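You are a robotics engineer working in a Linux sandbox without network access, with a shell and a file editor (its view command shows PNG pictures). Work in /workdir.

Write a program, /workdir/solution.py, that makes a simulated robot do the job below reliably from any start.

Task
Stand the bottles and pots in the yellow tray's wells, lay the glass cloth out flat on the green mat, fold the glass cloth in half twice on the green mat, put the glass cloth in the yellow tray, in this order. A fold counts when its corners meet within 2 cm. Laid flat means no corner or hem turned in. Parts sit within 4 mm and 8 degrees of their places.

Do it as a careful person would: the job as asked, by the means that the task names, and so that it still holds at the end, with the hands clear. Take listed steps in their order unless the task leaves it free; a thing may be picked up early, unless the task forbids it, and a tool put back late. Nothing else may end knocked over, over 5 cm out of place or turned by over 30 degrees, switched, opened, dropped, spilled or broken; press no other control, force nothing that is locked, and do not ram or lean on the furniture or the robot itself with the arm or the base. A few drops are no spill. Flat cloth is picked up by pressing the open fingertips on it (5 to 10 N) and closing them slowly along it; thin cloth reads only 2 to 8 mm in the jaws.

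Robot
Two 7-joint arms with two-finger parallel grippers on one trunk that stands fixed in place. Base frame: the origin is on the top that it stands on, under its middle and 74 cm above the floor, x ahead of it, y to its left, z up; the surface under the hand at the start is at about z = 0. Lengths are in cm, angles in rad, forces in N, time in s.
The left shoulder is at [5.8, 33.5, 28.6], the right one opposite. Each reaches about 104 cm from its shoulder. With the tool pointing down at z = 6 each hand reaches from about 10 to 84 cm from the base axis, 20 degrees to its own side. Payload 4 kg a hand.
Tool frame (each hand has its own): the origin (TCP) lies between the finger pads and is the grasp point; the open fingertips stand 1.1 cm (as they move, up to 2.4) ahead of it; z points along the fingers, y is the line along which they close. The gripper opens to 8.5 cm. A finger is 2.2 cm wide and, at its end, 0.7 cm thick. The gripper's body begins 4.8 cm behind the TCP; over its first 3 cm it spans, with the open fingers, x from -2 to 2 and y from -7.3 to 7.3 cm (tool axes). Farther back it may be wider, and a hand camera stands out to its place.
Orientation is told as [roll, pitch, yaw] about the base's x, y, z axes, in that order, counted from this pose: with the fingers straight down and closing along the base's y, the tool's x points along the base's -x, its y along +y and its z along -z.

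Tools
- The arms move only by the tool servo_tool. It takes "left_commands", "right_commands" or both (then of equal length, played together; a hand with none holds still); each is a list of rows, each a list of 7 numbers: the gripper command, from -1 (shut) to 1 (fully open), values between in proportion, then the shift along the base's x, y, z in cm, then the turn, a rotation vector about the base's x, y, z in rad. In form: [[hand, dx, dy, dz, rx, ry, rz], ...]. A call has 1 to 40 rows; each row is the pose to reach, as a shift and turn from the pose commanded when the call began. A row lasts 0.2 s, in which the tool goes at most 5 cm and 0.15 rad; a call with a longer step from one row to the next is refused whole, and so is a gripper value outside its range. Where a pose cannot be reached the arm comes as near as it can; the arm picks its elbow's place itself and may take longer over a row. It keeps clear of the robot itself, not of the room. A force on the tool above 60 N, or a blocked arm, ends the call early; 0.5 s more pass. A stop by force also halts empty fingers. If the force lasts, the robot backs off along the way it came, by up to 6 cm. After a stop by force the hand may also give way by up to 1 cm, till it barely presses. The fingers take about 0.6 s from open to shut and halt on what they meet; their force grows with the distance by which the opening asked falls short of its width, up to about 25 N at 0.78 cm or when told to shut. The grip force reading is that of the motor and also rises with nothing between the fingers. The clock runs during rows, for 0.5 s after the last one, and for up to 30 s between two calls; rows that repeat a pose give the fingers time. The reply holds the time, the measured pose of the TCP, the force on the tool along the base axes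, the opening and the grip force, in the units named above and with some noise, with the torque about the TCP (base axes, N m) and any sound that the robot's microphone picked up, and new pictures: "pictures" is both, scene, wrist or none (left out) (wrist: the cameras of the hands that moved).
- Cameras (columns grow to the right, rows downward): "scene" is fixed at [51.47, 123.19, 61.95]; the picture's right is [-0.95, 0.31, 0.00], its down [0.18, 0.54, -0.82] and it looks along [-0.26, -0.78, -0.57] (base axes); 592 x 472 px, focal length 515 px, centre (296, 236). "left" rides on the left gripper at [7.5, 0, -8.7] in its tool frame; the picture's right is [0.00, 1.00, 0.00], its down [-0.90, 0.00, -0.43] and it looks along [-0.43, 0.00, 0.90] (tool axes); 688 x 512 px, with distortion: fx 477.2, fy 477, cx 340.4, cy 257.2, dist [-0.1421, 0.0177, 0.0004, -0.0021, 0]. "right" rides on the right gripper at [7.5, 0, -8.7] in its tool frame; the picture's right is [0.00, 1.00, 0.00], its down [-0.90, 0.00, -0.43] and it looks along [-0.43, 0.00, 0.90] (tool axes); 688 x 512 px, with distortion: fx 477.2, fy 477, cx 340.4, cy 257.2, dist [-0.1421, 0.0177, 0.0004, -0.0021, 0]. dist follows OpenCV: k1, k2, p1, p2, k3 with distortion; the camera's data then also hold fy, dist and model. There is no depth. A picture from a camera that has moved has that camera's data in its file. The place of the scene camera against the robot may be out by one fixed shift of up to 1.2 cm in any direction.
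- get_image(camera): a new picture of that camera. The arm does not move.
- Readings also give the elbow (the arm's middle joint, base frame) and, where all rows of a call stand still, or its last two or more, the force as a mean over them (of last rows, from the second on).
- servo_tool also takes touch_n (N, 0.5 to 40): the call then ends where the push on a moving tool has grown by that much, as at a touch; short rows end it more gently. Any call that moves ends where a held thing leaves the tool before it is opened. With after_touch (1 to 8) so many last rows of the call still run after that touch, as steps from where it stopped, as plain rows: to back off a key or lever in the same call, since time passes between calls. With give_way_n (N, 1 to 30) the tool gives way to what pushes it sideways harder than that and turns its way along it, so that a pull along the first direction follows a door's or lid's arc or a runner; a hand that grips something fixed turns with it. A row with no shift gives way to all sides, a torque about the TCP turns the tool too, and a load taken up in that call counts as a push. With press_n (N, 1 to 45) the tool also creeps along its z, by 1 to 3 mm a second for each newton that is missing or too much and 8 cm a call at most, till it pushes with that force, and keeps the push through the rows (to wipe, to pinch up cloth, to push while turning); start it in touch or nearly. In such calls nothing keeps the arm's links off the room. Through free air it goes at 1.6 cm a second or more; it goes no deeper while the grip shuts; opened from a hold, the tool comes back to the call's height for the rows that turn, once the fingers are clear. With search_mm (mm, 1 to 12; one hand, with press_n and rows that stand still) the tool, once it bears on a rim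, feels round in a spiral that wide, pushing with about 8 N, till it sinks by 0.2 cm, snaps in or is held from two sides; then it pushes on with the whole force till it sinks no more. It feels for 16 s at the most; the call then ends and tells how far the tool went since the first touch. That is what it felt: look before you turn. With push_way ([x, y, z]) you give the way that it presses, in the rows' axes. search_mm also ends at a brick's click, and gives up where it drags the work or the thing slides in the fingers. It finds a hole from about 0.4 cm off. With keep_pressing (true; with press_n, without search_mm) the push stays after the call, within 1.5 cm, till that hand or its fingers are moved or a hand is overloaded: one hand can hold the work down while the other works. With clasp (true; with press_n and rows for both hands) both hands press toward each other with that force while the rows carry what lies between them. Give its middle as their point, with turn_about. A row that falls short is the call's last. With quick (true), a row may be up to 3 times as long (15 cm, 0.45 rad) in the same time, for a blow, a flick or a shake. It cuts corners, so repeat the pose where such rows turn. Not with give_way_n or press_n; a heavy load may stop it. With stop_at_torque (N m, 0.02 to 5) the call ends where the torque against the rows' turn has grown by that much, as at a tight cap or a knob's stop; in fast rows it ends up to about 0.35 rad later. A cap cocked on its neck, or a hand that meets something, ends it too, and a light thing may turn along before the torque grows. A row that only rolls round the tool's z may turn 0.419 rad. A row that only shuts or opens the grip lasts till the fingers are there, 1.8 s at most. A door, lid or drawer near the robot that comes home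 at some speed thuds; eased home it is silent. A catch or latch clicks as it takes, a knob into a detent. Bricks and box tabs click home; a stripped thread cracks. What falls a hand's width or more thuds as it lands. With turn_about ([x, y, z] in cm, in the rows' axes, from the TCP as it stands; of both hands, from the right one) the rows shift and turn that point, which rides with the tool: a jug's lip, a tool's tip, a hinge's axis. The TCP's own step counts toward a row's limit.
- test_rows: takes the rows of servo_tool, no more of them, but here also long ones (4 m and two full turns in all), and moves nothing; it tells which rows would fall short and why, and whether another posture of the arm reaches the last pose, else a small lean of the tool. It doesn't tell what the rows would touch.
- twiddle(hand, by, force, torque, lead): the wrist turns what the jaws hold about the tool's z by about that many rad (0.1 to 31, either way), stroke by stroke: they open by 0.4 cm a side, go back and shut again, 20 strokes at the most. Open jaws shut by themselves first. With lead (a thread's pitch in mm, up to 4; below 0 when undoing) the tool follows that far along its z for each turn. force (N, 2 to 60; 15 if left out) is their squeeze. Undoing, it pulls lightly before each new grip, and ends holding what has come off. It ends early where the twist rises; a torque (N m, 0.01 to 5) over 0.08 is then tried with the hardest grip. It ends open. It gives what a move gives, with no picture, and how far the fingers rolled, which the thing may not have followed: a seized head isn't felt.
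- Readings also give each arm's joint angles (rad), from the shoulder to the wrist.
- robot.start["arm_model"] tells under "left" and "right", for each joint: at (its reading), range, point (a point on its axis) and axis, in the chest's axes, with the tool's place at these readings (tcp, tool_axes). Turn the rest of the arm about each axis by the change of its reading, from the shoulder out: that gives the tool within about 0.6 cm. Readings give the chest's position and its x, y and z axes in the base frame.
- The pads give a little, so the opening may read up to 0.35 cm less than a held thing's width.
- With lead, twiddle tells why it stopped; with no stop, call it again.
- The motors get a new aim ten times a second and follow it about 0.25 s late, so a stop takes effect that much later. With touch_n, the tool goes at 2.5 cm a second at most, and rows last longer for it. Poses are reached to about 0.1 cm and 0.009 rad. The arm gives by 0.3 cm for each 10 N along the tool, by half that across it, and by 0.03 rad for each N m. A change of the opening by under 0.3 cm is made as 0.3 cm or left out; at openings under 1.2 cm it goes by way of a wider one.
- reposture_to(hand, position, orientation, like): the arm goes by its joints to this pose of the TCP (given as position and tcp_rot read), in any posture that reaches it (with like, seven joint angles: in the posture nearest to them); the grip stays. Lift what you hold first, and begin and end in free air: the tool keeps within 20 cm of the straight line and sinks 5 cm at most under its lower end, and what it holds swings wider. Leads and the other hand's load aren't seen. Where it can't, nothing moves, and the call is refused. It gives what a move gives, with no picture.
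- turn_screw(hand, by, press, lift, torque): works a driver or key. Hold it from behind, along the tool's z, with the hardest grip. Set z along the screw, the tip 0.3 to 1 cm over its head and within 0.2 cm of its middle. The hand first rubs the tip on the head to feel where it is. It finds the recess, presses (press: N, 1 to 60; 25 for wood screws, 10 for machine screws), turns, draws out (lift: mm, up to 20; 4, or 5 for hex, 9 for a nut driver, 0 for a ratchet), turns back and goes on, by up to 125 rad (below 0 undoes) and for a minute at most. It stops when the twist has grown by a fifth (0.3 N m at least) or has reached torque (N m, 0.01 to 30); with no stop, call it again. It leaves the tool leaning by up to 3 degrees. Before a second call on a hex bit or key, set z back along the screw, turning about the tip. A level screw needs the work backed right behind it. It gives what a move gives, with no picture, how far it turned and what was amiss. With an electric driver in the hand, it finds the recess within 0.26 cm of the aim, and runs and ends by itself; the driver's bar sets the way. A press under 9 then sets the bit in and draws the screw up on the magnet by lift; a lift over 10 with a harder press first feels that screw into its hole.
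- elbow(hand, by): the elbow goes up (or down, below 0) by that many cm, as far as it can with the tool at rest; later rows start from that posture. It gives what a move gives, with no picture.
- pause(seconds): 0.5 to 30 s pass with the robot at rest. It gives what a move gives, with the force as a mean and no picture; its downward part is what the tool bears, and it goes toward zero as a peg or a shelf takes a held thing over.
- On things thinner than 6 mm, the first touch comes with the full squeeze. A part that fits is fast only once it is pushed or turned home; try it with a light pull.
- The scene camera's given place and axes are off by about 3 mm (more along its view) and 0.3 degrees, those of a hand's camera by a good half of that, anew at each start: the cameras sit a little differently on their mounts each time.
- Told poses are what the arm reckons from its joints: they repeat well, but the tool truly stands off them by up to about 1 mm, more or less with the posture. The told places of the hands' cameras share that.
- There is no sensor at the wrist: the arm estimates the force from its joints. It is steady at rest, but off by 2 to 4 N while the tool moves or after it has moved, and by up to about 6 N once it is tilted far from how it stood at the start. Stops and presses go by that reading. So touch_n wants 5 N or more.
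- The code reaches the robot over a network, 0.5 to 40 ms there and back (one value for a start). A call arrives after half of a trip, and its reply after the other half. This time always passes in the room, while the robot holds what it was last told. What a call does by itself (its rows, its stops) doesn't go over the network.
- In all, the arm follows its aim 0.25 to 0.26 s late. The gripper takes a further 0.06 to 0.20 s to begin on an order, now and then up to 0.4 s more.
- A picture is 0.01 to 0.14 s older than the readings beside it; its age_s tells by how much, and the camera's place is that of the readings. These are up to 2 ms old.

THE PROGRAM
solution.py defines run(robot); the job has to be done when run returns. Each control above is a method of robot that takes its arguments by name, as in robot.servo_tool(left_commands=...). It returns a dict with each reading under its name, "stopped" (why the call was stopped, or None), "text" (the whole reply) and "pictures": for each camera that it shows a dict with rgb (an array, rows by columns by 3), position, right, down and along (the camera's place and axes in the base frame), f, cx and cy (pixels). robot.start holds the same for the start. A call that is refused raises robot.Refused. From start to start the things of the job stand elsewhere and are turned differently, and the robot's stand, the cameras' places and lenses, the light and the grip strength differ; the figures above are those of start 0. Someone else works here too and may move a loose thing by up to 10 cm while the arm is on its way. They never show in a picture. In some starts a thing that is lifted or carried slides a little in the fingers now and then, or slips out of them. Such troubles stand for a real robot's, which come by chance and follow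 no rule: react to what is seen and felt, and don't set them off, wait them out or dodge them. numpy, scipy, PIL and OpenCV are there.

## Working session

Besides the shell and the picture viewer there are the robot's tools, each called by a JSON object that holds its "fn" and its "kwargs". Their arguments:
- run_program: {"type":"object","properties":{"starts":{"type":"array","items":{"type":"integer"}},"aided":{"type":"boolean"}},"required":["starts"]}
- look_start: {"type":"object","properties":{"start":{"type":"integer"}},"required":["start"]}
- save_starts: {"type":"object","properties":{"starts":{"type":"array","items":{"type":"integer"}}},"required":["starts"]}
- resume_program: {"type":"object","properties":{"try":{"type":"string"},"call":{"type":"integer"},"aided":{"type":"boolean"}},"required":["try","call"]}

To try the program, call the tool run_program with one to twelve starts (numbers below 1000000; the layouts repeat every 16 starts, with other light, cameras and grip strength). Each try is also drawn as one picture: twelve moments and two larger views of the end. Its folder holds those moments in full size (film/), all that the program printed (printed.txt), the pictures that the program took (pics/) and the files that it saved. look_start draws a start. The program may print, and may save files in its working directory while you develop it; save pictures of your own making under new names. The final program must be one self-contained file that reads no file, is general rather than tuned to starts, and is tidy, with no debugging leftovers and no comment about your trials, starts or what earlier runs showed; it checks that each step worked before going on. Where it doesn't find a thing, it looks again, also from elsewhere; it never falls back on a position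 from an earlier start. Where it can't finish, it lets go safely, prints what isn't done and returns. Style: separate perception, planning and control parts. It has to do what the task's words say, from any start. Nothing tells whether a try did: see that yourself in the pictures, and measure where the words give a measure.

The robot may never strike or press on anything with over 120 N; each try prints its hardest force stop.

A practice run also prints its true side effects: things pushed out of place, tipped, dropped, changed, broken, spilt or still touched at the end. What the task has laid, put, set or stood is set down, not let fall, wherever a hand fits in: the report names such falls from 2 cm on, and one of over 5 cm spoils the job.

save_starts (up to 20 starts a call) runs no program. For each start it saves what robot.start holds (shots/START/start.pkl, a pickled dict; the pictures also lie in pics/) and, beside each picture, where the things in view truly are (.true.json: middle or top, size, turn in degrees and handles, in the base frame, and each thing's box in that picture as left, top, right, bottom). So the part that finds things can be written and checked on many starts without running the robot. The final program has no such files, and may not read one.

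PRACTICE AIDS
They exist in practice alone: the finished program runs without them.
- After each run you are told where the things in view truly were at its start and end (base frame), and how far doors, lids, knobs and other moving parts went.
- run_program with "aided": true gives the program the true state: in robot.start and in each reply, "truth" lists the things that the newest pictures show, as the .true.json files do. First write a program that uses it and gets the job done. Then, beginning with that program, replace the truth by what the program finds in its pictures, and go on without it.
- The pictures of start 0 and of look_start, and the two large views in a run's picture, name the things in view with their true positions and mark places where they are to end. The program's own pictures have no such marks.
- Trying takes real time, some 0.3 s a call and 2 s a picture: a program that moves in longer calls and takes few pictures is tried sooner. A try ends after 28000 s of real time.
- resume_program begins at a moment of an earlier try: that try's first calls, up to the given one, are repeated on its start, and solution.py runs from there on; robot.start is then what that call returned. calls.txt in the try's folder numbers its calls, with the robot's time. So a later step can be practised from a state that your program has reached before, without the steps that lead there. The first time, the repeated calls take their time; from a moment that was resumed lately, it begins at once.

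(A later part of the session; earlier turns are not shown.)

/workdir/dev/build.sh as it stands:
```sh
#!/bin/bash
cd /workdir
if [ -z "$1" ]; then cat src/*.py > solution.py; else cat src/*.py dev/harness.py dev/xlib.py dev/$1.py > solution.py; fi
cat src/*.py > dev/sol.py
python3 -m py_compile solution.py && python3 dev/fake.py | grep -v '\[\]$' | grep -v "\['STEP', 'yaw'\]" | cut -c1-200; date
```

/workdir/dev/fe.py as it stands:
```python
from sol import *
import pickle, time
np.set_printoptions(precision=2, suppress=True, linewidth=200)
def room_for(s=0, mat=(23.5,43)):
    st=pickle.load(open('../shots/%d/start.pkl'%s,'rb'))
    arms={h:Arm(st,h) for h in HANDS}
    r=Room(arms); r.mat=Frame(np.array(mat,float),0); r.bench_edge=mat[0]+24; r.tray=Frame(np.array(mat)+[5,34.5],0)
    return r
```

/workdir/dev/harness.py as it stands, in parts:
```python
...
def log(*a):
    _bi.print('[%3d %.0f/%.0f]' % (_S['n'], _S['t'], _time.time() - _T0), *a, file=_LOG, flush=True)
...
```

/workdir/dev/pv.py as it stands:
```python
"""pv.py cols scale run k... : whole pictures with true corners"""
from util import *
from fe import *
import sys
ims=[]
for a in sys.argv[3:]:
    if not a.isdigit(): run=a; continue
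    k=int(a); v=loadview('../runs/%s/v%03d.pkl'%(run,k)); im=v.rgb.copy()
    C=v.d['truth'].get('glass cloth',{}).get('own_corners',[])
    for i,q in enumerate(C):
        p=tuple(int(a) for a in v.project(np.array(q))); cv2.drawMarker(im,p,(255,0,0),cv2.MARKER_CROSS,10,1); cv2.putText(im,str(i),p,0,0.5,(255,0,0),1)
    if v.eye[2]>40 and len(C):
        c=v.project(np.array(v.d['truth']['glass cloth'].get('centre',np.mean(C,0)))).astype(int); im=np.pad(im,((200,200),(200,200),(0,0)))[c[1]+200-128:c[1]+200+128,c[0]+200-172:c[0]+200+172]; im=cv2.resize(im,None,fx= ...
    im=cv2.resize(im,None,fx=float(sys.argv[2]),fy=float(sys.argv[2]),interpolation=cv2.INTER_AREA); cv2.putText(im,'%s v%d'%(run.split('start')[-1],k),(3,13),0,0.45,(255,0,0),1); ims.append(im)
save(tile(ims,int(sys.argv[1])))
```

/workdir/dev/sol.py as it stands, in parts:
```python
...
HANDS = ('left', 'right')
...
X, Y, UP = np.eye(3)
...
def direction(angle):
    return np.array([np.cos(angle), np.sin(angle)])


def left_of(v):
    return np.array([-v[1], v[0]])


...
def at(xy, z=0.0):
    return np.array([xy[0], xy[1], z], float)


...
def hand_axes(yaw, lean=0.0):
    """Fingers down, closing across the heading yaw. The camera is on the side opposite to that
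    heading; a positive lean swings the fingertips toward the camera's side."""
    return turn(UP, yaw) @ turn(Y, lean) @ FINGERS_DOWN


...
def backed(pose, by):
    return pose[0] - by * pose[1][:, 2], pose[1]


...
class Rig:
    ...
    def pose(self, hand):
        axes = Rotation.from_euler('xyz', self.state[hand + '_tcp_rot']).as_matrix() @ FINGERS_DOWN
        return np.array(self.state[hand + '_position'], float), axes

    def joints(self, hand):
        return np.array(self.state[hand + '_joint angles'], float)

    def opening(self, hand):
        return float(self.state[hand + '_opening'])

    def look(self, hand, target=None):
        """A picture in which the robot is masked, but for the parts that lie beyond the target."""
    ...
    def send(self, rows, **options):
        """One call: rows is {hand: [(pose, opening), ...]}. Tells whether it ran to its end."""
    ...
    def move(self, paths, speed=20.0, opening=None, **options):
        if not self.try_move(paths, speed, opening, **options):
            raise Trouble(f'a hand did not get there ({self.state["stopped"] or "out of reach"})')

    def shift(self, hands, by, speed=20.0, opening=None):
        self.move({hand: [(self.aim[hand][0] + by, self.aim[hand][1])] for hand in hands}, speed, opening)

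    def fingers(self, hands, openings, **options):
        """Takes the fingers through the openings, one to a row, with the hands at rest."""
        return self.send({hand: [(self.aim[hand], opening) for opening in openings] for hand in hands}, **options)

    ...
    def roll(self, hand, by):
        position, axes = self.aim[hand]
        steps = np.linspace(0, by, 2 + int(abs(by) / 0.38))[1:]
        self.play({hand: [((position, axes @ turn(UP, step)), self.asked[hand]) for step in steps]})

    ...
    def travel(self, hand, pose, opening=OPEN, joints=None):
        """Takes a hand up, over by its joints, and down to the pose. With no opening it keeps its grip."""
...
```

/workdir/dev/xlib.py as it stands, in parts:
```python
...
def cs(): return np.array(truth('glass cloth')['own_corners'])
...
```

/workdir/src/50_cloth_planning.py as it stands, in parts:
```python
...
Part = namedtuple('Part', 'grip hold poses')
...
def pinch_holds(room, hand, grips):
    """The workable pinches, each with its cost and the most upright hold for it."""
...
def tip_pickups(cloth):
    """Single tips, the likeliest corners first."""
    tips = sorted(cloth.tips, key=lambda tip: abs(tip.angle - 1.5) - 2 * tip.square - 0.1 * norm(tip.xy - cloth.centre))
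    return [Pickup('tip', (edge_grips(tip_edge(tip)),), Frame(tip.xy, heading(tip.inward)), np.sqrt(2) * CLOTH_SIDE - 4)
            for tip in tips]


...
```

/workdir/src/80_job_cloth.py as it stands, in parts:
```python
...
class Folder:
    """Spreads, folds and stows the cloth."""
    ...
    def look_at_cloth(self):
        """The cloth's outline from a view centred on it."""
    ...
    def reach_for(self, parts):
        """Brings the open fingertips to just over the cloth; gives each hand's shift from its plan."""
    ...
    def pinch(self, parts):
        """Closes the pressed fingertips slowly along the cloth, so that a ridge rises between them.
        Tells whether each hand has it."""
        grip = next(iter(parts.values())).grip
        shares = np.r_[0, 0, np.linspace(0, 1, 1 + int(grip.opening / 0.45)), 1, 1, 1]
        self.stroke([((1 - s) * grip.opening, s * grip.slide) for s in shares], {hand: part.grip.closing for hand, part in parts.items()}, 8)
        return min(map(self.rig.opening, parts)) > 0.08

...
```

```bash
cd /workdir/dev; python3 lg.py '039_start*' -t | cut -c1-260
```

```text
039_start0 !the resin bottle is no longer where it stood; lookin |begun 129 248/310| NOTE queue 9 NOTE edge False 
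  v28 A265 c0 0.27 tip l [0.84] 
  v30 A336 c0 0.36 ends lr [0.24,0.49] 
  v33 A417 c2 0.42 (h) hem lr [0.53,0.53] 
  v36 A557 c1 0.57 (h) hem lr [0.53,0.66] 
  v39 A632 c2 0.64 (h) (h) hem lr REF !the right arm found no way 
  v40 A633 c2 0.64 (h) (h) hem lr REF !the right arm found no way 
  v41 A634 c2 0.64 (h) (h) hem lr [0.21,1.01] 
  v44 A616 c2 0.62 tip r [0.17] STOP(right hand out of reach, approached as far as arm can: row 2) STOP(right hand out of reach, approached as far as arm can: row 3) STOP(right hand out of reach, approached as far as arm can: row 1) 
  v46 A365 c1 0.37 (p) ends lr [0.28,0.21] 
  v49 A463 c0 0.46 (e) (e) (e) tip l [0.24] 
  v51 A362 c0 0.36 ends lr [0.49,0.49] STOP((left hand): held thing left tool; commanded pose is now mea) 
  v54 A406 c1 0.41 ends lr [0.28,0.32] 
  v57 A344 c0 0.36 tip r [0.53] 
  v59 A328 c0 0.33 ends lr [0.53,0.73] 
  v62 A343 c0 0.36 ends lr [0.56,0.59] NOTE not done: spreading, folding and stowing the cloth [442 986/1854]
039_start1 !the pigment pot is no longer where it stood; looking STOP((left hand): it sank and bears again, or is held from two si) !the gel coat pot did not find its well; looking agai |begun 165 300/354| NOTE queue 11 NOTE edge True 
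  v35 A249 c1 0.25 (p) tip l [0.23] 
  v37 A517 c1 0.52 (p) (p) ends lr [0.27,0.66] 
  v40 A558 c1 0.57 hem lr [0.2,0.23] 
  v43 A897 c3 0.9 (h) (h) (h) (h) hem lr [0.2,0.23] 
  v46 A954 c1 31.3x30.9 m1.9 b1.8/1.9/0.8/1.3 0.95 F0 hem lr [0.2,0.23] 
  v49 A981 c3 31.2x31.6 m1.0 b0.7/0.4/1.3/1.1 0.98 F0 iron-l[37.75 48.34] 
  v51 A989 c4 31.5x31.5 m0.9 b0.7/0.5/0.3/1.1 0.99 F0 iron-l[15.58 47.37] 
  v53 A994 c4 31.6x31.5 m0.6 b0.8/0.5/0.3/0.2 0.99 F0 iron-r[17.1 24.25] 
  v55 A1002 c4 31.7x31.7 m0.4 b0.3/0.5/0.3/0.3 1.0 F0 crease lr [0.2,0.2] 
  v58 A508 c4 16.0x31.8 m0.3 b0.2/0.4/0.3/0.2 0.5 F1<0.2,0.3> crease l [0.35] 
  v62 A263 c3 15.5x17.2 m0.9 b0.7/0.4/0.8/1.1 0.26 (p) (p) (p) (p) tip l [0.35] 
  v66 A359 c3 0.36 ends lr [0.31,0.35] 
  v69 A384 c3 0.39 tip l [0.27] 
  v71 A318 c2 11.7x28.2 m2.3 b0.5/-0.2/1.1/3.3 0.33 ends lr [0.2,0.39] 
  v74 A378 c1 0.39 ends lr [0.39,0.39] NOTE not done: spreading, folding and stowing the cloth [456 999/1720]
039_start2 !the resin bottle is no longer where it stood; lookin |begun 127 232/276| NOTE queue 8 NOTE edge True 
  v27 A321 c0 0.29 ends lr !the cloth is no longer where it lay 
  v29 A319 c0 0.29 tip l [0.29] 
  v31 A496 c1 0.5 part_of_a_hem lr [0.21,0.55] 
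  v34 A675 c2 0.68 hem lr [0.21,0.21] 
  v37 A986 c2 31.2x31.6 m0.8 b1.0/0.5/0.3/0.3 0.98 F0 iron-r[16.39 26.89] 
  v39 A987 c3 31.4x31.5 m0.5 b0.0/0.6/0.2/0.5 0.99 F0 crease lr [0.55,0.21] 
  v42 A502 c4 15.8x31.8 m0.3 b0.2/0.4/0.3/0.3 0.5 F1<0.6,1.3> crease l [0.84] 
  v46 A311 c3 0.32 (p) (p) ends lr [0.0,0.4] !the cloth is not in the fingers 
  v51 A324 c2 0.33 (p) ends lr [0.51,0.72] 
  v54 A311 c1 0.33 tip l [0.29] 
  v56 A391 c2 0.39 hem lr [0.44,0.36] 
  v59 A481 c1 0.47 (p) (p) (e) (e) (e) tip r [0.21] STOP(right hand out of reach, approached as far as arm can: row 1) STOP(right hand out of reach, approached as far as arm can: row 3) STOP(right hand out of reach, approached as far as arm can: row 1) 
  v61 A451 c0 0.46 ends lr [0.15,0.25] 
  v64 A424 c1 0.44 ends lr [0.04,0.29] !the cloth is not in the fingers 
  v67 A433 c1 0.45 tip l [0.21] NOTE not done: spreading, folding and stowing the cloth [446 956/1689]
039_start3 |begun 117 229/311| NOTE queue 7 NOTE edge True 
  v26 A290 c1 20.9x14.8 m2.3 b3.1/1.5/3.3/1.4 0.29 (p) tip l [0.22] 
  v28 A478 c1 0.5 (h) hem lr [0.11,0.37] !the cloth slid out of the fingers 
  v31 A477 c1 0.5 (h) hem lr [0.15,0.18] STOP((right hand): held thing left tool; commanded pose is now me) 
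  v34 A317 c0 0.33 ends lr [0.44,0.37] 
  v37 A367 c1 0.37 tip l [0.85] 
  v39 A308 c0 0.31 ends lr [0.3,0.41] 
  v42 A276 c0 0.29 ends lr REF !the right arm found no way 
  v43 A274 c0 0.29 (e) ends lr REF !the right arm found no way 
  v44 A274 c0 0.29 tip l [0.33] 
  v46 A516 c2 0.53 hem lr [0.33,0.22] 
  v49 A929 c1 30.8x30.8 m2.3 b3.1/0.5/0.4/1.2 0.92 F0 (h) (h) (h) hem lr [0.15,0.22] 
  v52 A917 c2 29.8x31.1 m1.5 b1.8/-0.3/1.2/1.2 0.91 (h) hem lr [0.15,0.18] 
  v55 A964 c3 31.1x31.2 m1.2 b1.0/0.8/0.7/1.6 0.95 F0 (h) (h) (h) (h) (h) hem lr [0.18,0.3] 
  v58 A980 c2 31.4x31.6 m1.6 b0.3/1.1/0.5/1.9 0.97 F0 iron-l[39.56 26.95] 
  v60 A984 c3 31.6x31.5 m1.5 b0.4/0.7/0.6/1.9 0.98 F0 (h) (h) (h) (h) hem lr [0.0,0.22] !the cloth is not in the fingers NOTE not done: spreading, folding and stowing the cloth [416 944/1671]
039_start4 |begun 113 230/318| NOTE queue 10 NOTE edge True 
  v25 A408 c1 0.41 tip l [0.76] 
  v27 A341 c0 0.35 (e) ends lr [0.52,0.12] 
  v30 A390 c1 0.41 ends lr [0.2,0.52] 
  v33 A364 c0 0.38 tip l [0.2] 
  v35 A498 c0 0.5 (e) (e) ends lr !the cloth is no longer where it lay 
  v37 A495 c1 0.5 (e) ends lr !the cloth is no longer where it lay 
  v39 A494 c1 0.5 ends lr !the cloth is no longer where it lay 
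  v41 A495 c1 0.5 tip r !the cloth is no longer where it lay 
  v43 A494 c1 0.5 (e) ends lr !the cloth is no longer where it lay 
  v45 A494 c1 0.5 (e) ends lr !the cloth is no longer where it lay 
  v47 A495 c1 0.5 ends lr !the cloth is no longer where it lay 
  v49 A495 c1 0.5 tip r !the cloth is no longer where it lay 
  v51 A495 c1 0.5 (e) ends lr !the cloth is no longer where it lay 
  v53 A494 c1 0.5 (e) ends lr !the cloth is no longer where it lay 
  v55 A495 c1 0.5 ends lr !the cloth is no longer where it lay NOTE not done: spreading, folding and stowing the cloth [373 755/1059]
039_start5 |begun 109 192/259| NOTE queue 0 NOTE edge False 
  v24 A279 c1 0.28 (p) (p) tip l [0.19] 
  v26 A704 c2 0.72 hem lr [0.0,0.29] !the cloth is not in the fingers 
  v29 A750 c2 0.76 hem lr [0.0,0.26] !the cloth is not in the fingers 
  v32 A774 c1 0.79 (h) hem lr [0.19,0.29] 
  v35 A604 c1 0.64 (p) (e) (e) (e) tip l [0.19] 
  v38 A652 c2 0.66 (p) (p) (p) ends lr [0.29,0.19] 
  v41 A738 c2 0.74 tip r [0.19] 
  v43 A674 c0 0.68 ends lr !the cloth is no longer where it lay 
  v45 A675 c0 0.68 ends lr !the cloth is no longer where it lay 
  v47 A676 c0 0.68 ends lr !the cloth is no longer where it lay 
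  v49 A676 c0 0.68 tip l [0.19] 
  v51 A672 c1 0.68 (p) (p) ends lr [0.26,0.19] 
  v54 A655 c2 0.67 hem lr [0.16,0.35] 
  v57 A917 c3 0.92 (h) (h) (h) (h) hem lr [0.26,0.38] STOP((left hand): held thing left tool; commanded pose is now mea) 
  v60 A850 c3 0.86 (h) (h) (h) (h) (h) hem lr [0.26,0.16] !the cloth slid out of the fingers NOTE not done: spreading, folding and stowing the cloth [413 906/1516]
039_start6 |begun 113 201/245| NOTE queue 3 NOTE edge False 
  v24 A330 c0 0.34 tip l [0.12] STOP((left hand): held thing left tool; commanded pose is now mea) 
  v26 A264 c1 0.26 tip l [0.32] 
  v28 A331 c2 0.34 (p) (p) ends lr [0.24,0.44] 
  v31 A317 c1 0.34 tip l [0.32] 
  v33 A409 c1 0.42 ends lr [0.24,0.36] 
  v36 A443 c0 0.46 (e) (e) (e) (t) tip l [0.32] 
  v38 A358 c2 0.36 (h) hem lr [0.24,0.08] !the cloth is not in the fingers 
  v41 A370 c1 0.37 tip l [1.08] 
  v43 A319 c1 0.34 tip l [0.24] 
  v45 A358 c1 0.36 (p) ends lr [1.24,0.28] STOP(right hand out of reach, approached as far as arm can: row 1) 
  v48 A254 c0 0.27 ends lr [0.4,0.24] 
  v51 A473 c0 0.48 ends lr [1.16,0.2] 
  v54 A484 c0 0.51 ends lr REF !the right arm found no way 
  v55 A483 c0 0.51 ends lr REF !the right arm found no way 
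  v56 A483 c0 0.51 tip l [0.48] NOTE not done: spreading, folding and stowing the cloth [386 869/1567]
039_start7 !the gel coat pot is no longer where it stood; lookin |begun 128 223/293| NOTE queue 4 NOTE edge True 
  v27 A261 c0 0.26 ends lr [0.41,0.48] STOP(right hand out of reach, approached as far as arm can: row 4) 
  v30 A562 c0 0.57 ends lr [0.2,0.24] 
  v33 A775 c1 0.78 (h) (h) hem lr [0.15,0.28] 
  v36 A953 c3 31.0x30.8 m1.1 b0.2/1.1/0.4/0.8 0.96 F0 hem lr [0.2,0.24] 
  v39 A982 c3 31.3x31.6 m0.9 b0.9/0.5/0.7/1.1 0.98 F0 iron-r[17.42 24.64] 
  v42 A963 c2 31.3x31.4 m1.1 b1.6/0.4/0.6/1.0 0.97 F0 (h) (h) (h) (h) hem lr [0.24,0.24] 
  v45 A961 c2 30.8x31.1 m1.3 b-0.3/1.8/0.3/0.6 0.97 F0 hem lr [0.2,0.24] 
  v48 A988 c4 31.5x31.5 m0.7 b0.5/0.9/0.6/0.8 0.98 F0 iron-l[38.8 29.57] 
  v50 A997 c4 31.6x31.6 m0.5 b0.6/0.3/0.6/0.7 0.99 F0 crease lr [0.43,0.2] 
  v53 A505 c4 15.9x31.8 m0.4 b0.2/0.6/0.6/0.4 0.51 F1<0.4,0.7> crease l [1.04] 
  v57 A328 c1 0.33 (p) ends lr [0.0,0.2] !the cloth is not in the fingers 
  v62 A336 c0 0.34 ends lr [0.24,0.52] 
  v65 A321 c0 0.34 tip l [0.15] 
  v67 A489 c2 0.5 hem lr [0.2,0.15] 
  v70 A921 c4 29.9x31.3 m1.8 b1.1/1.0/0.3/2.1 0.92 (h) (h) (h) (h) (h) hem lr [0.28,0.24] NOTE not done: spreading, folding and stowing the cloth [464 1005/1751]
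039_start8 !the resin bottle is no longer where it stood; lookin |begun 128 230/280| NOTE queue 2 NOTE edge True 
  v27 A255 c1 0.25 tip r [0.19] 
  v29 A444 c0 0.44 ends lr [0.31,0.31] 
  v32 A316 c2 0.33 (p) tip l [0.47] 
  v34 A430 c1 0.43 ends lr [0.43,0.28] 
  v37 A772 c1 0.77 (h) (h) hem lr [0.25,0.25] 
  v40 A920 c2 0.92 (h) (h) hem lr [0.19,0.19] 
  v43 A968 c2 0.96 (h) (h) (h) (h) hem lr [0.19,0.25] 
  v46 A912 c1 30.9x30.9 m1.8 b1.5/0.0/0.0/2.6 0.96 F0 hem lr [0.28,0.19] 
  v49 A978 c4 31.1x31.6 m0.9 b0.3/0.5/1.2/0.8 0.97 F0 iron-l[39.88 44.94] 
  v51 A982 c3 31.1x31.6 m0.5 b0.2/0.5/0.5/0.6 0.98 F0 crease lr [0.19,0.19] 
  v54 A500 c4 15.8x31.7 m0.4 b0.0/0.5/0.3/0.2 0.5 F1<0.4,0.7> crease l [0.37] 
  v58 A266 c2 15.8x17.1 m1.5 b0.6/1.6/0.7/0.8 0.26 (p) (p) (p) tip l [0.25] 
  v62 A373 c1 0.37 (e) (e) ends lr !the cloth is no longer where it lay 
  v64 A373 c2 0.37 tip r [0.19] 
  v66 A433 c0 0.44 ends lr [0.19,0.25] NOTE not done: spreading, folding and stowing the cloth [444 1013/1850]
039_start9 |begun 112 201/256| NOTE queue 6 NOTE edge False 
  v24 A222 c0 0.23 tip l [0.61] 
  v26 A431 c2 0.42 (h) hem lr [0.29,0.64] 
  v29 A765 c2 0.77 hem lr [0.17,0.2] 
  v32 A394 c1 0.44 (p) ends lr [0.17,1.04] 
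  v35 A832 c1 31.2x31.2 m1.1 b1.5/0.2/0.0/0.3 0.9 F0 hem lr [0.2,0.49] 
  v38 A994 c4 31.5x31.7 m0.7 b1.0/0.5/0.8/0.3 0.99 F0 iron-r[16.68 26.44] 
  v40 A993 c4 31.5x31.6 m0.5 b0.6/0.4/0.7/0.4 0.99 F0 crease lr [0.2,0.32] 
  v43 A506 c3 16.0x31.7 m0.4 b0.2/0.6/0.6/0.2 0.5 F1<0.8,1.3> crease l [0.64] 
  v47 A262 c3 16.1x16.4 m0.6 b0.5/0.9/0.6/0.3 0.26 F2<1.6> packet l [0.67] 
  v52 A239 c3 15.7x15.5 m1.9 b1.0/1.9/0.1/0.8 0.26 (p) (p) (p) (p) (p) tip l [0.2] 
  v54 A254 c2 16.6x15.7 m2.0 b2.6/1.1/0.6/1.9 0.27 (p) tip l [0.2] 
  v56 A609 c1 0.61 tip l [0.2] 
  v58 A421 c1 0.43 (p) ends lr [0.72,1.07] 
  v61 A359 c0 0.37 ends lr [0.32,0.49] 
  v64 A352 c0 0.38 tip l [0.23] NOTE not done: spreading, folding and stowing the cloth [427 957/1820]
039_start10 |begun 114 205/276| NOTE queue 1 NOTE edge True 
  v24 A236 c1 0.24 tip r [0.26] STOP(right hand out of reach, approached as far as arm can: row 4) STOP(right hand out of reach, approached as far as arm can: row 1) 
  v26 A556 c2 0.57 (p) (p) ends lr [0.19,0.29] 
  v29 A429 c0 0.43 (e) ends lr [0.26,0.29] 
  v32 A505 c3 0.5 hem lr REF STOP(right hand out of reach, approached as far as arm can: row 1) REF !the right arm found no way 
  v33 A503 c2 0.5 tip r [0.0] !the cloth is not in the fingers 
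  v35 A507 c2 0.52 (h) hem lr [0.19,0.26] 
  v38 A529 c2 0.53 hem lr [0.29,1.15] 
  v41 A554 c2 0.54 (h) (h) (h) (h) (p) ends lr [0.19,0.32] 
  v44 A478 c0 0.48 ends lr [0.29,0.26] 
  v47 A477 c2 0.5 (p) (p) ends lr [0.19,0.35] 
  v50 A343 c0 0.35 tip r [0.19] STOP(right hand out of reach, approached as far as arm can: row 4) STOP(right hand out of reach, approached as far as arm can: row 1) 
  v52 A301 c0 0.31 (e) (e) (e) tip r [0.29] STOP(right hand out of reach, approached as far as arm can: row 4) STOP(right hand out of reach, approached as far as arm can: row 1) 
  v54 A395 c1 0.41 (h) (h) ends lr [0.0,0.67] !the cloth is not in the fingers 
  v57 A441 c2 0.46 (h) (h) (p) (p) (e) ends lr [0.0,0.38] !the cloth is not in the fingers 
  v60 A416 c2 0.43 hem lr [0.26,0.26] NOTE not done: spreading, folding and stowing the cloth [458 1044/1882]
039_start11 STOP((left hand): it sank and bears again, or is held from two si) |begun 113 215/298| NOTE queue 5 NOTE edge True 
  v25 A245 c1 0.25 tip l [0.29] 
  v27 A467 c2 0.47 hem lr [0.29,0.31] 
  v30 A721 c2 0.71 (h) (h) (h) (h) (h) (h) (p) ends lr [0.08,0.31] !the cloth is not in the fingers 
  v33 A722 c2 0.72 (h) (h) (h) (h) (h) (h) (p) ends lr [0.29,0.23] 
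  v36 A582 c1 0.58 (h) (h) (h) (e) ends lr [0.29,0.29] 
  v39 A549 c1 0.55 tip l [0.21] 
  v41 A376 c0 0.38 ends lr [0.21,0.21] 
  v44 A525 c0 0.52 ends lr [0.65,0.36] 
  v47 A524 c0 0.52 (e) ends lr [0.21,0.31] 
  v50 A478 c0 0.49 ends lr [0.23,0.36] 
  v53 A480 c1 0.49 tip l [0.81] 
  v55 A341 c0 0.35 ends lr [0.23,0.81] 
  v58 A300 c0 0.32 (e) ends lr [0.31,0.36] 
  v61 A412 c1 0.43 (h) (h) ends lr [0.23,0.29] 
  v64 A446 c1 0.46 (h) (h) hem lr [0.23,0.23] NOTE not done: spreading, folding and stowing the cloth [449 982/1929]
```

```bash
cd /workdir/dev; python3 pv.py 5 0.5 039_start0 28 30 33 36 39 039_start3 26 28 34 37 39 42 46 49 039_start4 25 27 30 33 35 039_start11 25 27 30 36 39 41 44
```

```text
(no output)
```

View /tmp/m.png

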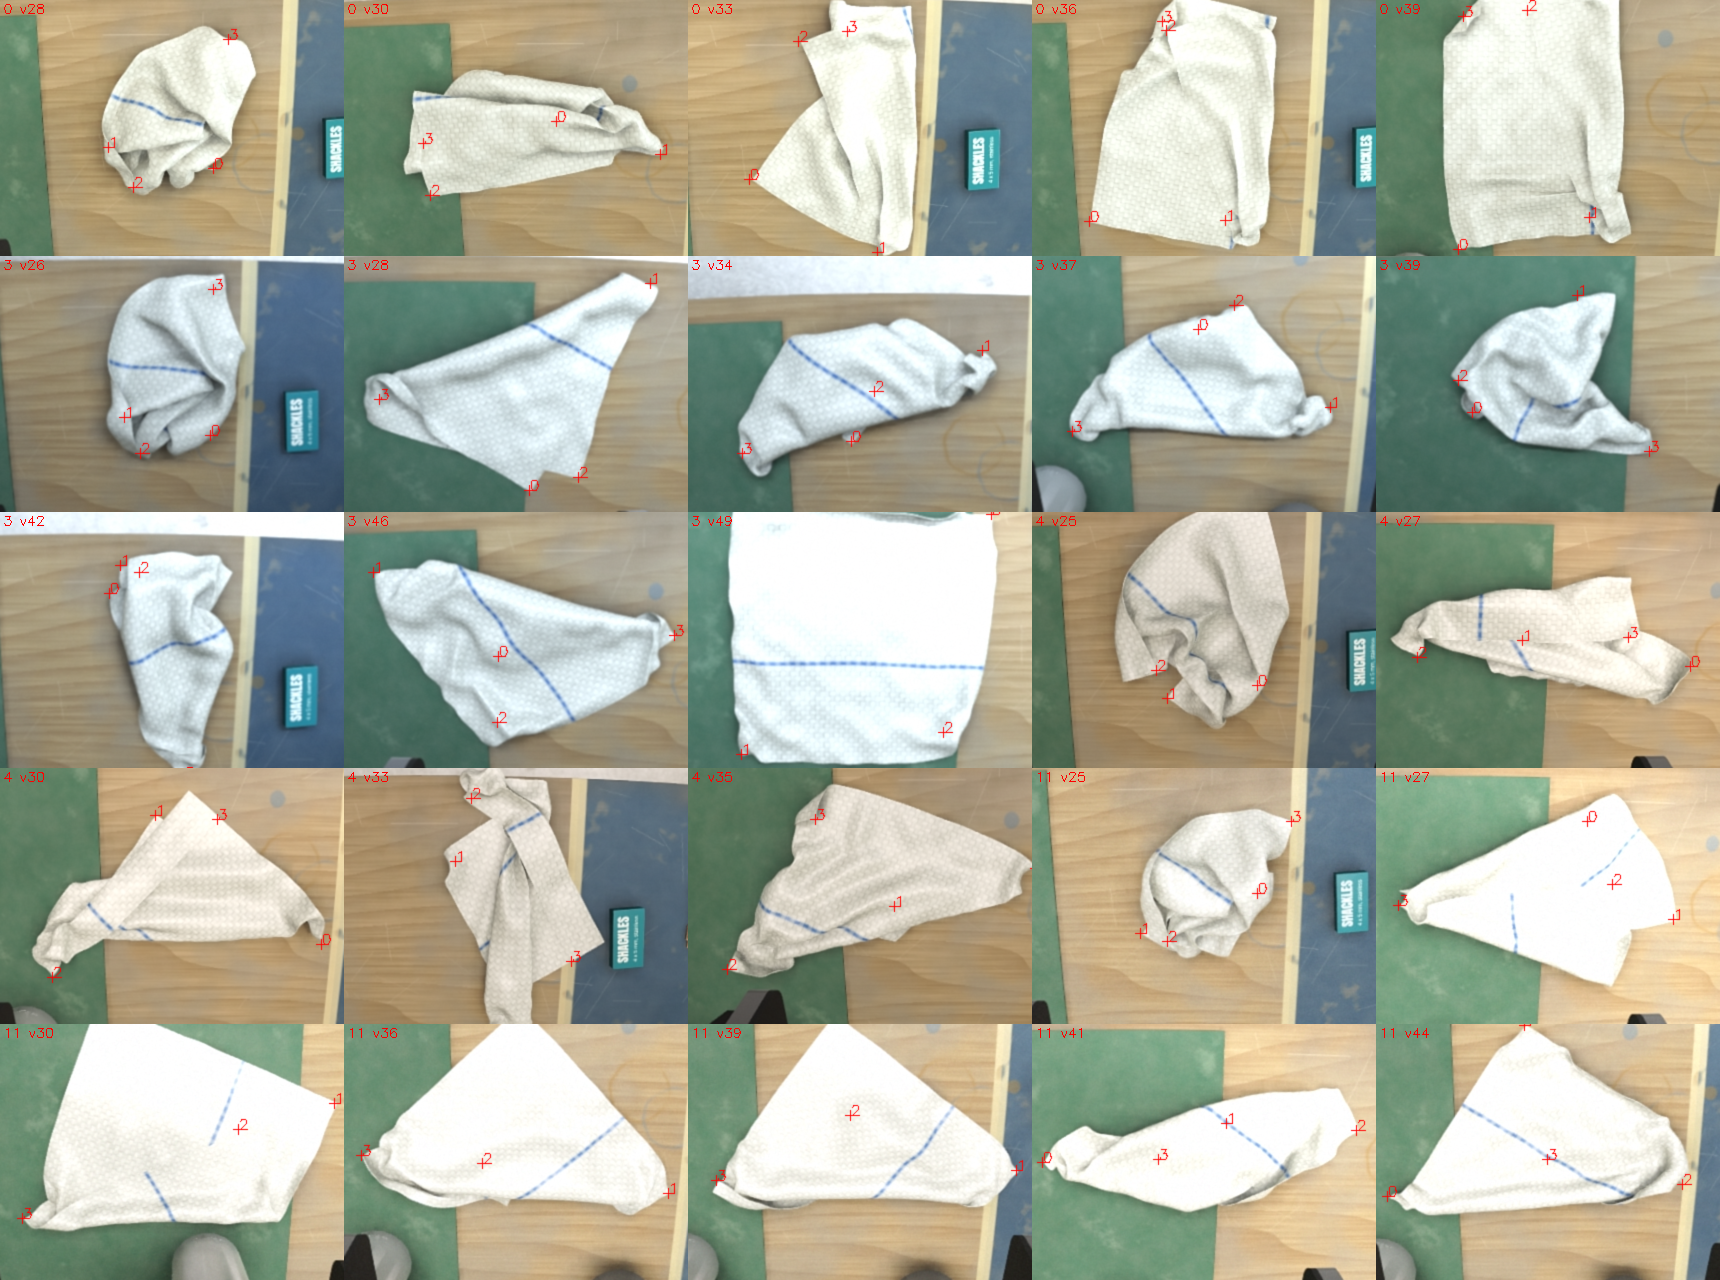

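```bash
cd /workdir/dev; cat util.py fe.py ed.py | head -80; sed -n 1,140p ../src/30_perception.py
```

```text
import json, glob, os, pickle
import numpy as np
from PIL import Image
def loadpic(f):
    d=json.load(open(f[:-4]+'.json')); d['rgb']=np.array(Image.open(f).convert('RGB')); return d
def save(a,f='/tmp/m.png'):
    Image.fromarray(a).save(f)
def tile(ims,cols):
    h=max(i.shape[0] for i in ims); w=max(i.shape[1] for i in ims)
    rows=(len(ims)+cols-1)//cols
    M=np.zeros((h*rows,w*cols,3),np.uint8)
    for k,i in enumerate(ims):
        if i.ndim==2: i=np.dstack([i]*3)
        M[(k//cols)*h:(k//cols)*h+i.shape[0],(k%cols)*w:(k%cols)*w+i.shape[1]]=i
    return M
import cv2
def loadview(f):
    import sol
    d=pickle.load(open(f,'rb'))
    rgb=cv2.imdecode(d['rgb'],1)
    v=sol.View(dict(rgb=rgb,right=d['axes'][0],down=d['axes'][1],along=d['axes'][2],position=d['eye'],f=d['focal'][0],fy=d['focal'][1],cx=d['centre'][0],cy=d['centre'][1],dist=d['dist']))
    v.clear=cv2.imdecode(d['clear'],0); v.balance(d['mat_colour']); v.d=d
    return v
def rgbmap(v,grid,z):
    px=v.project(np.dstack([grid.xy,np.full(grid.xy.shape[:2],z)])).astype(np.float32)
    a=cv2.remap(v.rgb,px,None,cv2.INTER_LINEAR); m=cv2.remap(v.clear,px,None,cv2.INTER_NEAREST)
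    a[m==0]=a[m==0]//2+np.array([40,0,40],np.uint8)
    return a
def masked(v):
    a=v.rgb.copy(); cs=cv2.findContours(1-v.clear,cv2.RETR_LIST,cv2.CHAIN_APPROX_NONE)[0]; cv2.drawContours(a,cs,-1,(255,0,255),1); return a
def room_of(v):
    import fe, sol
    r=fe.room_for(0,v.d['mat'][0]); r.bench_edge=v.d['edge']; return r
def draw_cloth(v,c,low=(5,-20),high=(52,68),step=0.2,z=0.4,text='',truth=True):
    import sol
    g=sol.Grid(low,high,step); im=np.ascontiguousarray(rgbmap(v,g,z))
    P=lambda xy:tuple(int(round(a)) for a in g.to_pixel(xy))
    if c is not None:
        for p,s in zip(c.points[::2],c.sure[::2]): cv2.circle(im,P(p),0,(255,0,255) if s else (0,0,0),-1)
        for t in c.tips: cv2.circle(im,P(t.xy),5,(255,0,0) if t.square else (0,0,255),2 if t.square else 1)
        text+=' A%.0f'%c.area
    t=v.d['truth'].get('glass cloth') if truth else None
    if t:
        for i,q in enumerate(t['own_corners']):
            xy=v.lift(np.array(q[:2]),q[2],z); cv2.drawMarker(im,P(xy),(0,110,255),cv2.MARKER_CROSS,8,1); cv2.putText(im,'%d'%i,(P(xy)[0]+4,P(xy)[1]-3),0,0.4,(0,60,255),1)
        text+=' %s'%t.get('lies_open')
    cv2.putText(im,text,(3,13),0,0.45,(255,255,0),1)
    return im
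from sol import *
import pickle, time
np.set_printoptions(precision=2, suppress=True, linewidth=200)
def room_for(s=0, mat=(23.5,43)):
    st=pickle.load(open('../shots/%d/start.pkl'%s,'rb'))
    arms={h:Arm(st,h) for h in HANDS}
    r=Room(arms); r.mat=Frame(np.array(mat,float),0); r.bench_edge=mat[0]+24; r.tray=Frame(np.array(mat)+[5,34.5],0)
    return r
def sub(f,a,b):
    s=open(f).read(); assert s.count(a)>=1,(f,a); open(f,'w').write(s.replace(a,b,1))
def cut(f,a,b,new):
    s=open(f).read(); i=s.index(a); j=s.index(b,i) if b else len(s); open(f,'w').write(s[:i]+new+s[j:])
HD,GE,PE,CP,PL,P,CT,JC,J,H,X=['/workdir/'+f for f in ('src/10_head.py','src/20_geometry.py','src/30_perception.py','src/35_cloth_perception.py','src/40_planning.py','src/50_cloth_planning.py','src/60_control.py','src/70_job_containers.py','src/80_job_cloth.py','dev/harness.py','dev/xlib.py')]
# ======================================================================================
# Perception
# ======================================================================================

# Colours are told as log(red / green) and log(blue / green), less those of the mat.
CLOTH_HUE = np.array([0.30, 0.17])
WOOD_HUE = np.array([0.44, -0.04])
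USUAL_MAT_COLOUR = np.array([-0.28, -0.22, 4.75])


# Where the middle of the instruction board's foot may be, in the mat's frame.
BOARD_PLACES = [Frame(np.array([x, y]), yaw)
                for x in np.arange(-31, -20, 0.7) for y in np.arange(-14, 16) for yaw in np.arange(-2, 3) * 0.05]


class Grid:
    """A raster over the bench: rows run along x, columns along y."""

    def __init__(self, low, high, step):
        self.origin, self.step = np.array(low, float), step
        self.xy = np.stack(np.meshgrid(*[np.arange(a, b, step) for a, b in zip(low, high)], indexing='ij'), -1)

    @classmethod
    def around(cls, centre, reach, step):
        return cls(np.asarray(centre) - reach, np.asarray(centre) + reach, step)

    def to_xy(self, pixel):
        return self.origin + np.asarray(pixel, float)[..., ::-1] * self.step

    def to_pixel(self, xy):
        return ((np.asarray(xy, float)[..., :2] - self.origin) / self.step)[..., ::-1]

    def disc(self, radius):
        n = 2 * int(round(radius / self.step)) + 1
        return cv2.getStructuringElement(cv2.MORPH_ELLIPSE, (n, n))

    def value_at(self, image, xy):
        col, row = np.moveaxis(np.round(self.to_pixel(xy)).astype(int), -1, 0)
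        return image[np.clip(row, 0, image.shape[0] - 1), np.clip(col, 0, image.shape[1] - 1)]


def remounted(eye, axes, error):
    """A camera's place and axes after a shift and a turn on its mount, both in the picture's axes."""
    return eye + error[:3] @ axes, Rotation.from_rotvec(error[3:6]).as_matrix() @ axes


class View:
    """One picture with its camera. It keeps track of the pixels that the robot itself hides."""

    def __init__(self, picture, mount_error=np.zeros(6)):
        self.rgb = np.ascontiguousarray(picture['rgb'], np.uint8)
        axes = nearest_rotation(np.array([picture[k] for k in ('right', 'down', 'along')], float))
        self.eye, self.axes = remounted(np.array(picture['position'], float), axes, mount_error)
        self.focal = np.array([picture['f'], picture.get('fy', picture['f'])], float)
        self.centre = np.array([picture['cx'], picture['cy']], float)
        self.dist = np.array(picture.get('dist', np.zeros(5)), float)
        self.clear = np.ones(self.rgb.shape[:2], np.uint8)
        logs = np.log(cv2.GaussianBlur(self.rgb.astype(np.float32), (0, 0), 0.7) + 4)
        self.colour = np.dstack([logs[..., 0] - logs[..., 1], logs[..., 2] - logs[..., 1], logs[..., 1]])

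    def project(self, points):
        c = (np.asarray(points, float) - self.eye) @ self.axes.T
        x, y = np.moveaxis(c[..., :2] / np.maximum(c[..., 2:], 1e-3), -1, 0)
        r2 = np.minimum(x * x + y * y, 1.6)
        k1, k2, p1, p2, k3 = self.dist[:5]
        scale = 1 + r2 * (k1 + r2 * (k2 + r2 * k3))
        bent = np.stack([x * scale + 2 * p1 * x * y + p2 * (r2 + 2 * x * x),
                         y * scale + 2 * p2 * x * y + p1 * (r2 + 2 * y * y)], -1)
        return np.clip(bent * self.focal + self.centre, -5000, 5000)

    def lift(self, xy, z_from, z_to):
        """Where the line of sight through a point at one height passes another height."""
        return self.eye[:2] + (xy - self.eye[:2]) * (self.eye[2] - z_to) / (self.eye[2] - z_from)

    def top_map(self, grid, z):
        """Hues and brightness on the level plane at z, and which cells of it are seen."""
        pixel = self.project(np.dstack([grid.xy, np.full(grid.xy.shape[:2], z)])).astype(np.float32)
        colour = cv2.remap(self.colour, pixel, None, cv2.INTER_LINEAR, borderMode=cv2.BORDER_REPLICATE)
        return colour, cv2.remap(self.clear, pixel, None, cv2.INTER_NEAREST) > 0

    def hide(self, balls, depth=np.inf):
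        """Marks as unseen what lies behind those balls (rows of x, y, z, radius) that are nearer than depth."""
        ring = np.linspace(0, 2 * np.pi, 12, endpoint=False)[:, None]
        for *centre, radius in balls:
            sight = centre - self.eye
            distance = norm(sight)
            if sight @ self.axes[2] < 0.4 * distance or not 1.3 * radius < distance < depth + radius:
                continue
            across = unit(np.cross(sight, self.axes[1]))
            spokes = np.cos(ring) * across + np.sin(ring) * np.cross(sight / distance, across)
            rim = centre + 1.04 * radius / np.sqrt(1 - (radius / distance) ** 2) * spokes
            cv2.fillConvexPoly(self.clear, cv2.convexHull(np.round(self.project(rim)).astype(np.int32)), 0)

    def green_colour(self):
        """The mat's colour in this picture, if enough of it shows."""
        green = (self.clear > 0) & (self.colour[..., 0] < -0.15) & (self.colour[..., 1] < -0.04)
        return np.median(self.colour[green], axis=0) if green.mean() > 0.03 else None

    def balance(self, mat_colour):
        """Takes the camera's colour cast out; what is blown out counts as white."""
        self.colour = (self.colour - mat_colour).astype(np.float32)
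        self.colour[self.rgb[..., 1] > 247, :2] = CLOTH_HUE


def is_green(colour):
    return norm(colour[..., :2]) < 0.17


def is_yellow(colour):
    return (colour[..., 1] < -0.33) & (np.abs(colour[..., 0] - 0.48) < 0.2)


def woodiness(colour):
    """0 for the hue of white things, 1 for the hue of the bench."""
    span = WOOD_HUE - CLOTH_HUE
    return (colour[..., :2] - CLOTH_HUE) @ span / (span @ span)


def is_white(colour):
    return (norm(colour[..., :2] - CLOTH_HUE) < 0.16) & (colour[..., 2] > -0.7)


def is_wood(colour):
    return norm(colour[..., :2] - WOOD_HUE) < 0.13


def largest_patch(mask):
    count, labels, stats, _ = cv2.connectedComponentsWithStats(mask.astype(np.uint8))
    return labels == 1 + np.argmax(stats[1:, cv2.CC_STAT_AREA]) if count > 1 else mask


def border_of(patch, seen, grid):
    """Points on a patch's outer border, and whether each has a free view on both sides."""
    contour = max(cv2.findContours(patch.astype(np.uint8), cv2.RETR_EXTERNAL, cv2.CHAIN_APPROX_NONE)[0], key=len)
    points = grid.to_xy(contour[:, 0])
    free = cv2.erode(seen.astype(np.uint8), grid.disc(0.5), borderValue=0)
    return points, grid.value_at(free, points) > 0


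def find_rectangle(member, seen, grid, size, levels=(lambda xy: xy,)):
```

```bash
cd /workdir/dev; cat >> xlib.py <<'EOF'
def level_axes(way, slope=0.0):
    z = at(np.cos(slope) * direction(way), -np.sin(slope)); y = -at(left_of(direction(way)))
    return np.column_stack([np.cross(y, z), y, z])
def rel(rig, tag, holder):
    viewer = HANDS[holder == 'left']; rig.look(viewer); c = cs() - rig.pose(holder)[0]
    log('SNAP', 'v%d' % _S['k'], tag, '%.2f' % rig.opening(holder), ' '.join('(%.1f,%.1f,%.1f)' % tuple(p) for p in c))
def shake(rig, hand, axis, amp, n=3):
    p, a = rig.aim[hand]
    rig.send({hand: [((p + s * amp * axis, a), rig.asked[hand]) for s in [1, 1, -1, -1] * n + [0, 0, 0, 0, 0]]}, quick=True)
    rig.aim[hand] = p, a
EOF
cat > x20.py <<'EOF'
S = np.array([32., 0.])
def views(rig, holder, tag, n=3):
    sign = -np.sign(rig.joints(holder)[6]) * np.sign(rig.arms[holder].pivots[6] @ rig.arms[holder].tool[1][:, 2])
    for k in range(n):
        if k: rig.roll(holder, sign * 1.2); rig.fingers([holder], [0] * 4)
        rel(rig, '%s%d' % (tag, k), holder)
def viewer(rig, hand):
    s = 1 if hand == 'right' else -1
    rig.travel(hand, (at(S - [0, s * 28], 32), level_axes(s * np.pi / 2, 0.0)), 7.0)
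def exp(self):
    rig, room = self.rig, self.room
    cloth = self.look_at_cloth()
    for p in tip_pickups(cloth):
        o = sorted(pinch_holds(room, 'left', p.grips[0]), key=lambda o: o[0])
        if o: break
    _, grip, hold = o[0]
    parts = {'left': Part(grip, hold, [])}
    self.reach_for(parts); self.pinch(parts)
    p, a = rig.aim['left']
    rig.move({'left': [(p + 3 * UP, a), (at(0.5 * (p[:2] + cloth.centre), 22), a), (at(S, 49), hand_axes(hold.yaw))]}, 14)
    viewer(rig, 'right')
    views(rig, 'left', 'a', 2)
    shake(rig, 'left', UP, 5); rel(rig, 'shaken', 'left')
    c = cs(); low = c[np.argmin(c[:, 2])]
    rig.shift(['left'], (7 - low[2]) * UP); rel(rig, 'raised', 'left')
    c = cs(); low = c[np.argmin(c[:, 2])]
    ax = level_axes(np.pi / 2, 0.3); goal = (low + 1.5 * UP, ax)
    rig.move({'right': [backed(goal, 12)]}); rel(rig, 'near', 'left'); rig.move({'right': [goal]}, 10)
    rig.fingers(['right'], [0.0] * 5); log('NOTE grip', rig.opening('right')); rel(rig, 'gripped', 'left')
    pl, al = rig.aim['left']
    rig.move({'left': [(at(S + [0, 14], 30), al)], 'right': [(at(S - [0, 8], 26), level_axes(np.pi / 2, 0.7))]}, 12)
    rig.fingers(['left'], [7.0] * 4); rig.shift(['left'], np.array([0, 14, 4.]))
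    viewer(rig, 'left')
    rig.move({'right': [(at(S, 49), level_axes(np.pi / 2, np.pi / 2))]}, 12)
    views(rig, 'right', 'b', 3)
    shake(rig, 'right', UP, 5); shake(rig, 'right', X, 4); views(rig, 'right', 'c', 3)
    return True
exp.__qualname__ = 'Folder.advance'
Folder.advance = exp
CLOTH_TRIES = 1
EOF
./build.sh x20
```

```text
unused: ['aimed', 'begin', 'both', 'do_cloth', 'drag', 'filmed', 'scene', 'side_camera', 'slerp', 'swivel', 'tb', 'tips_at', 'variant', 'watcher']
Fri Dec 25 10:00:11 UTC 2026
```

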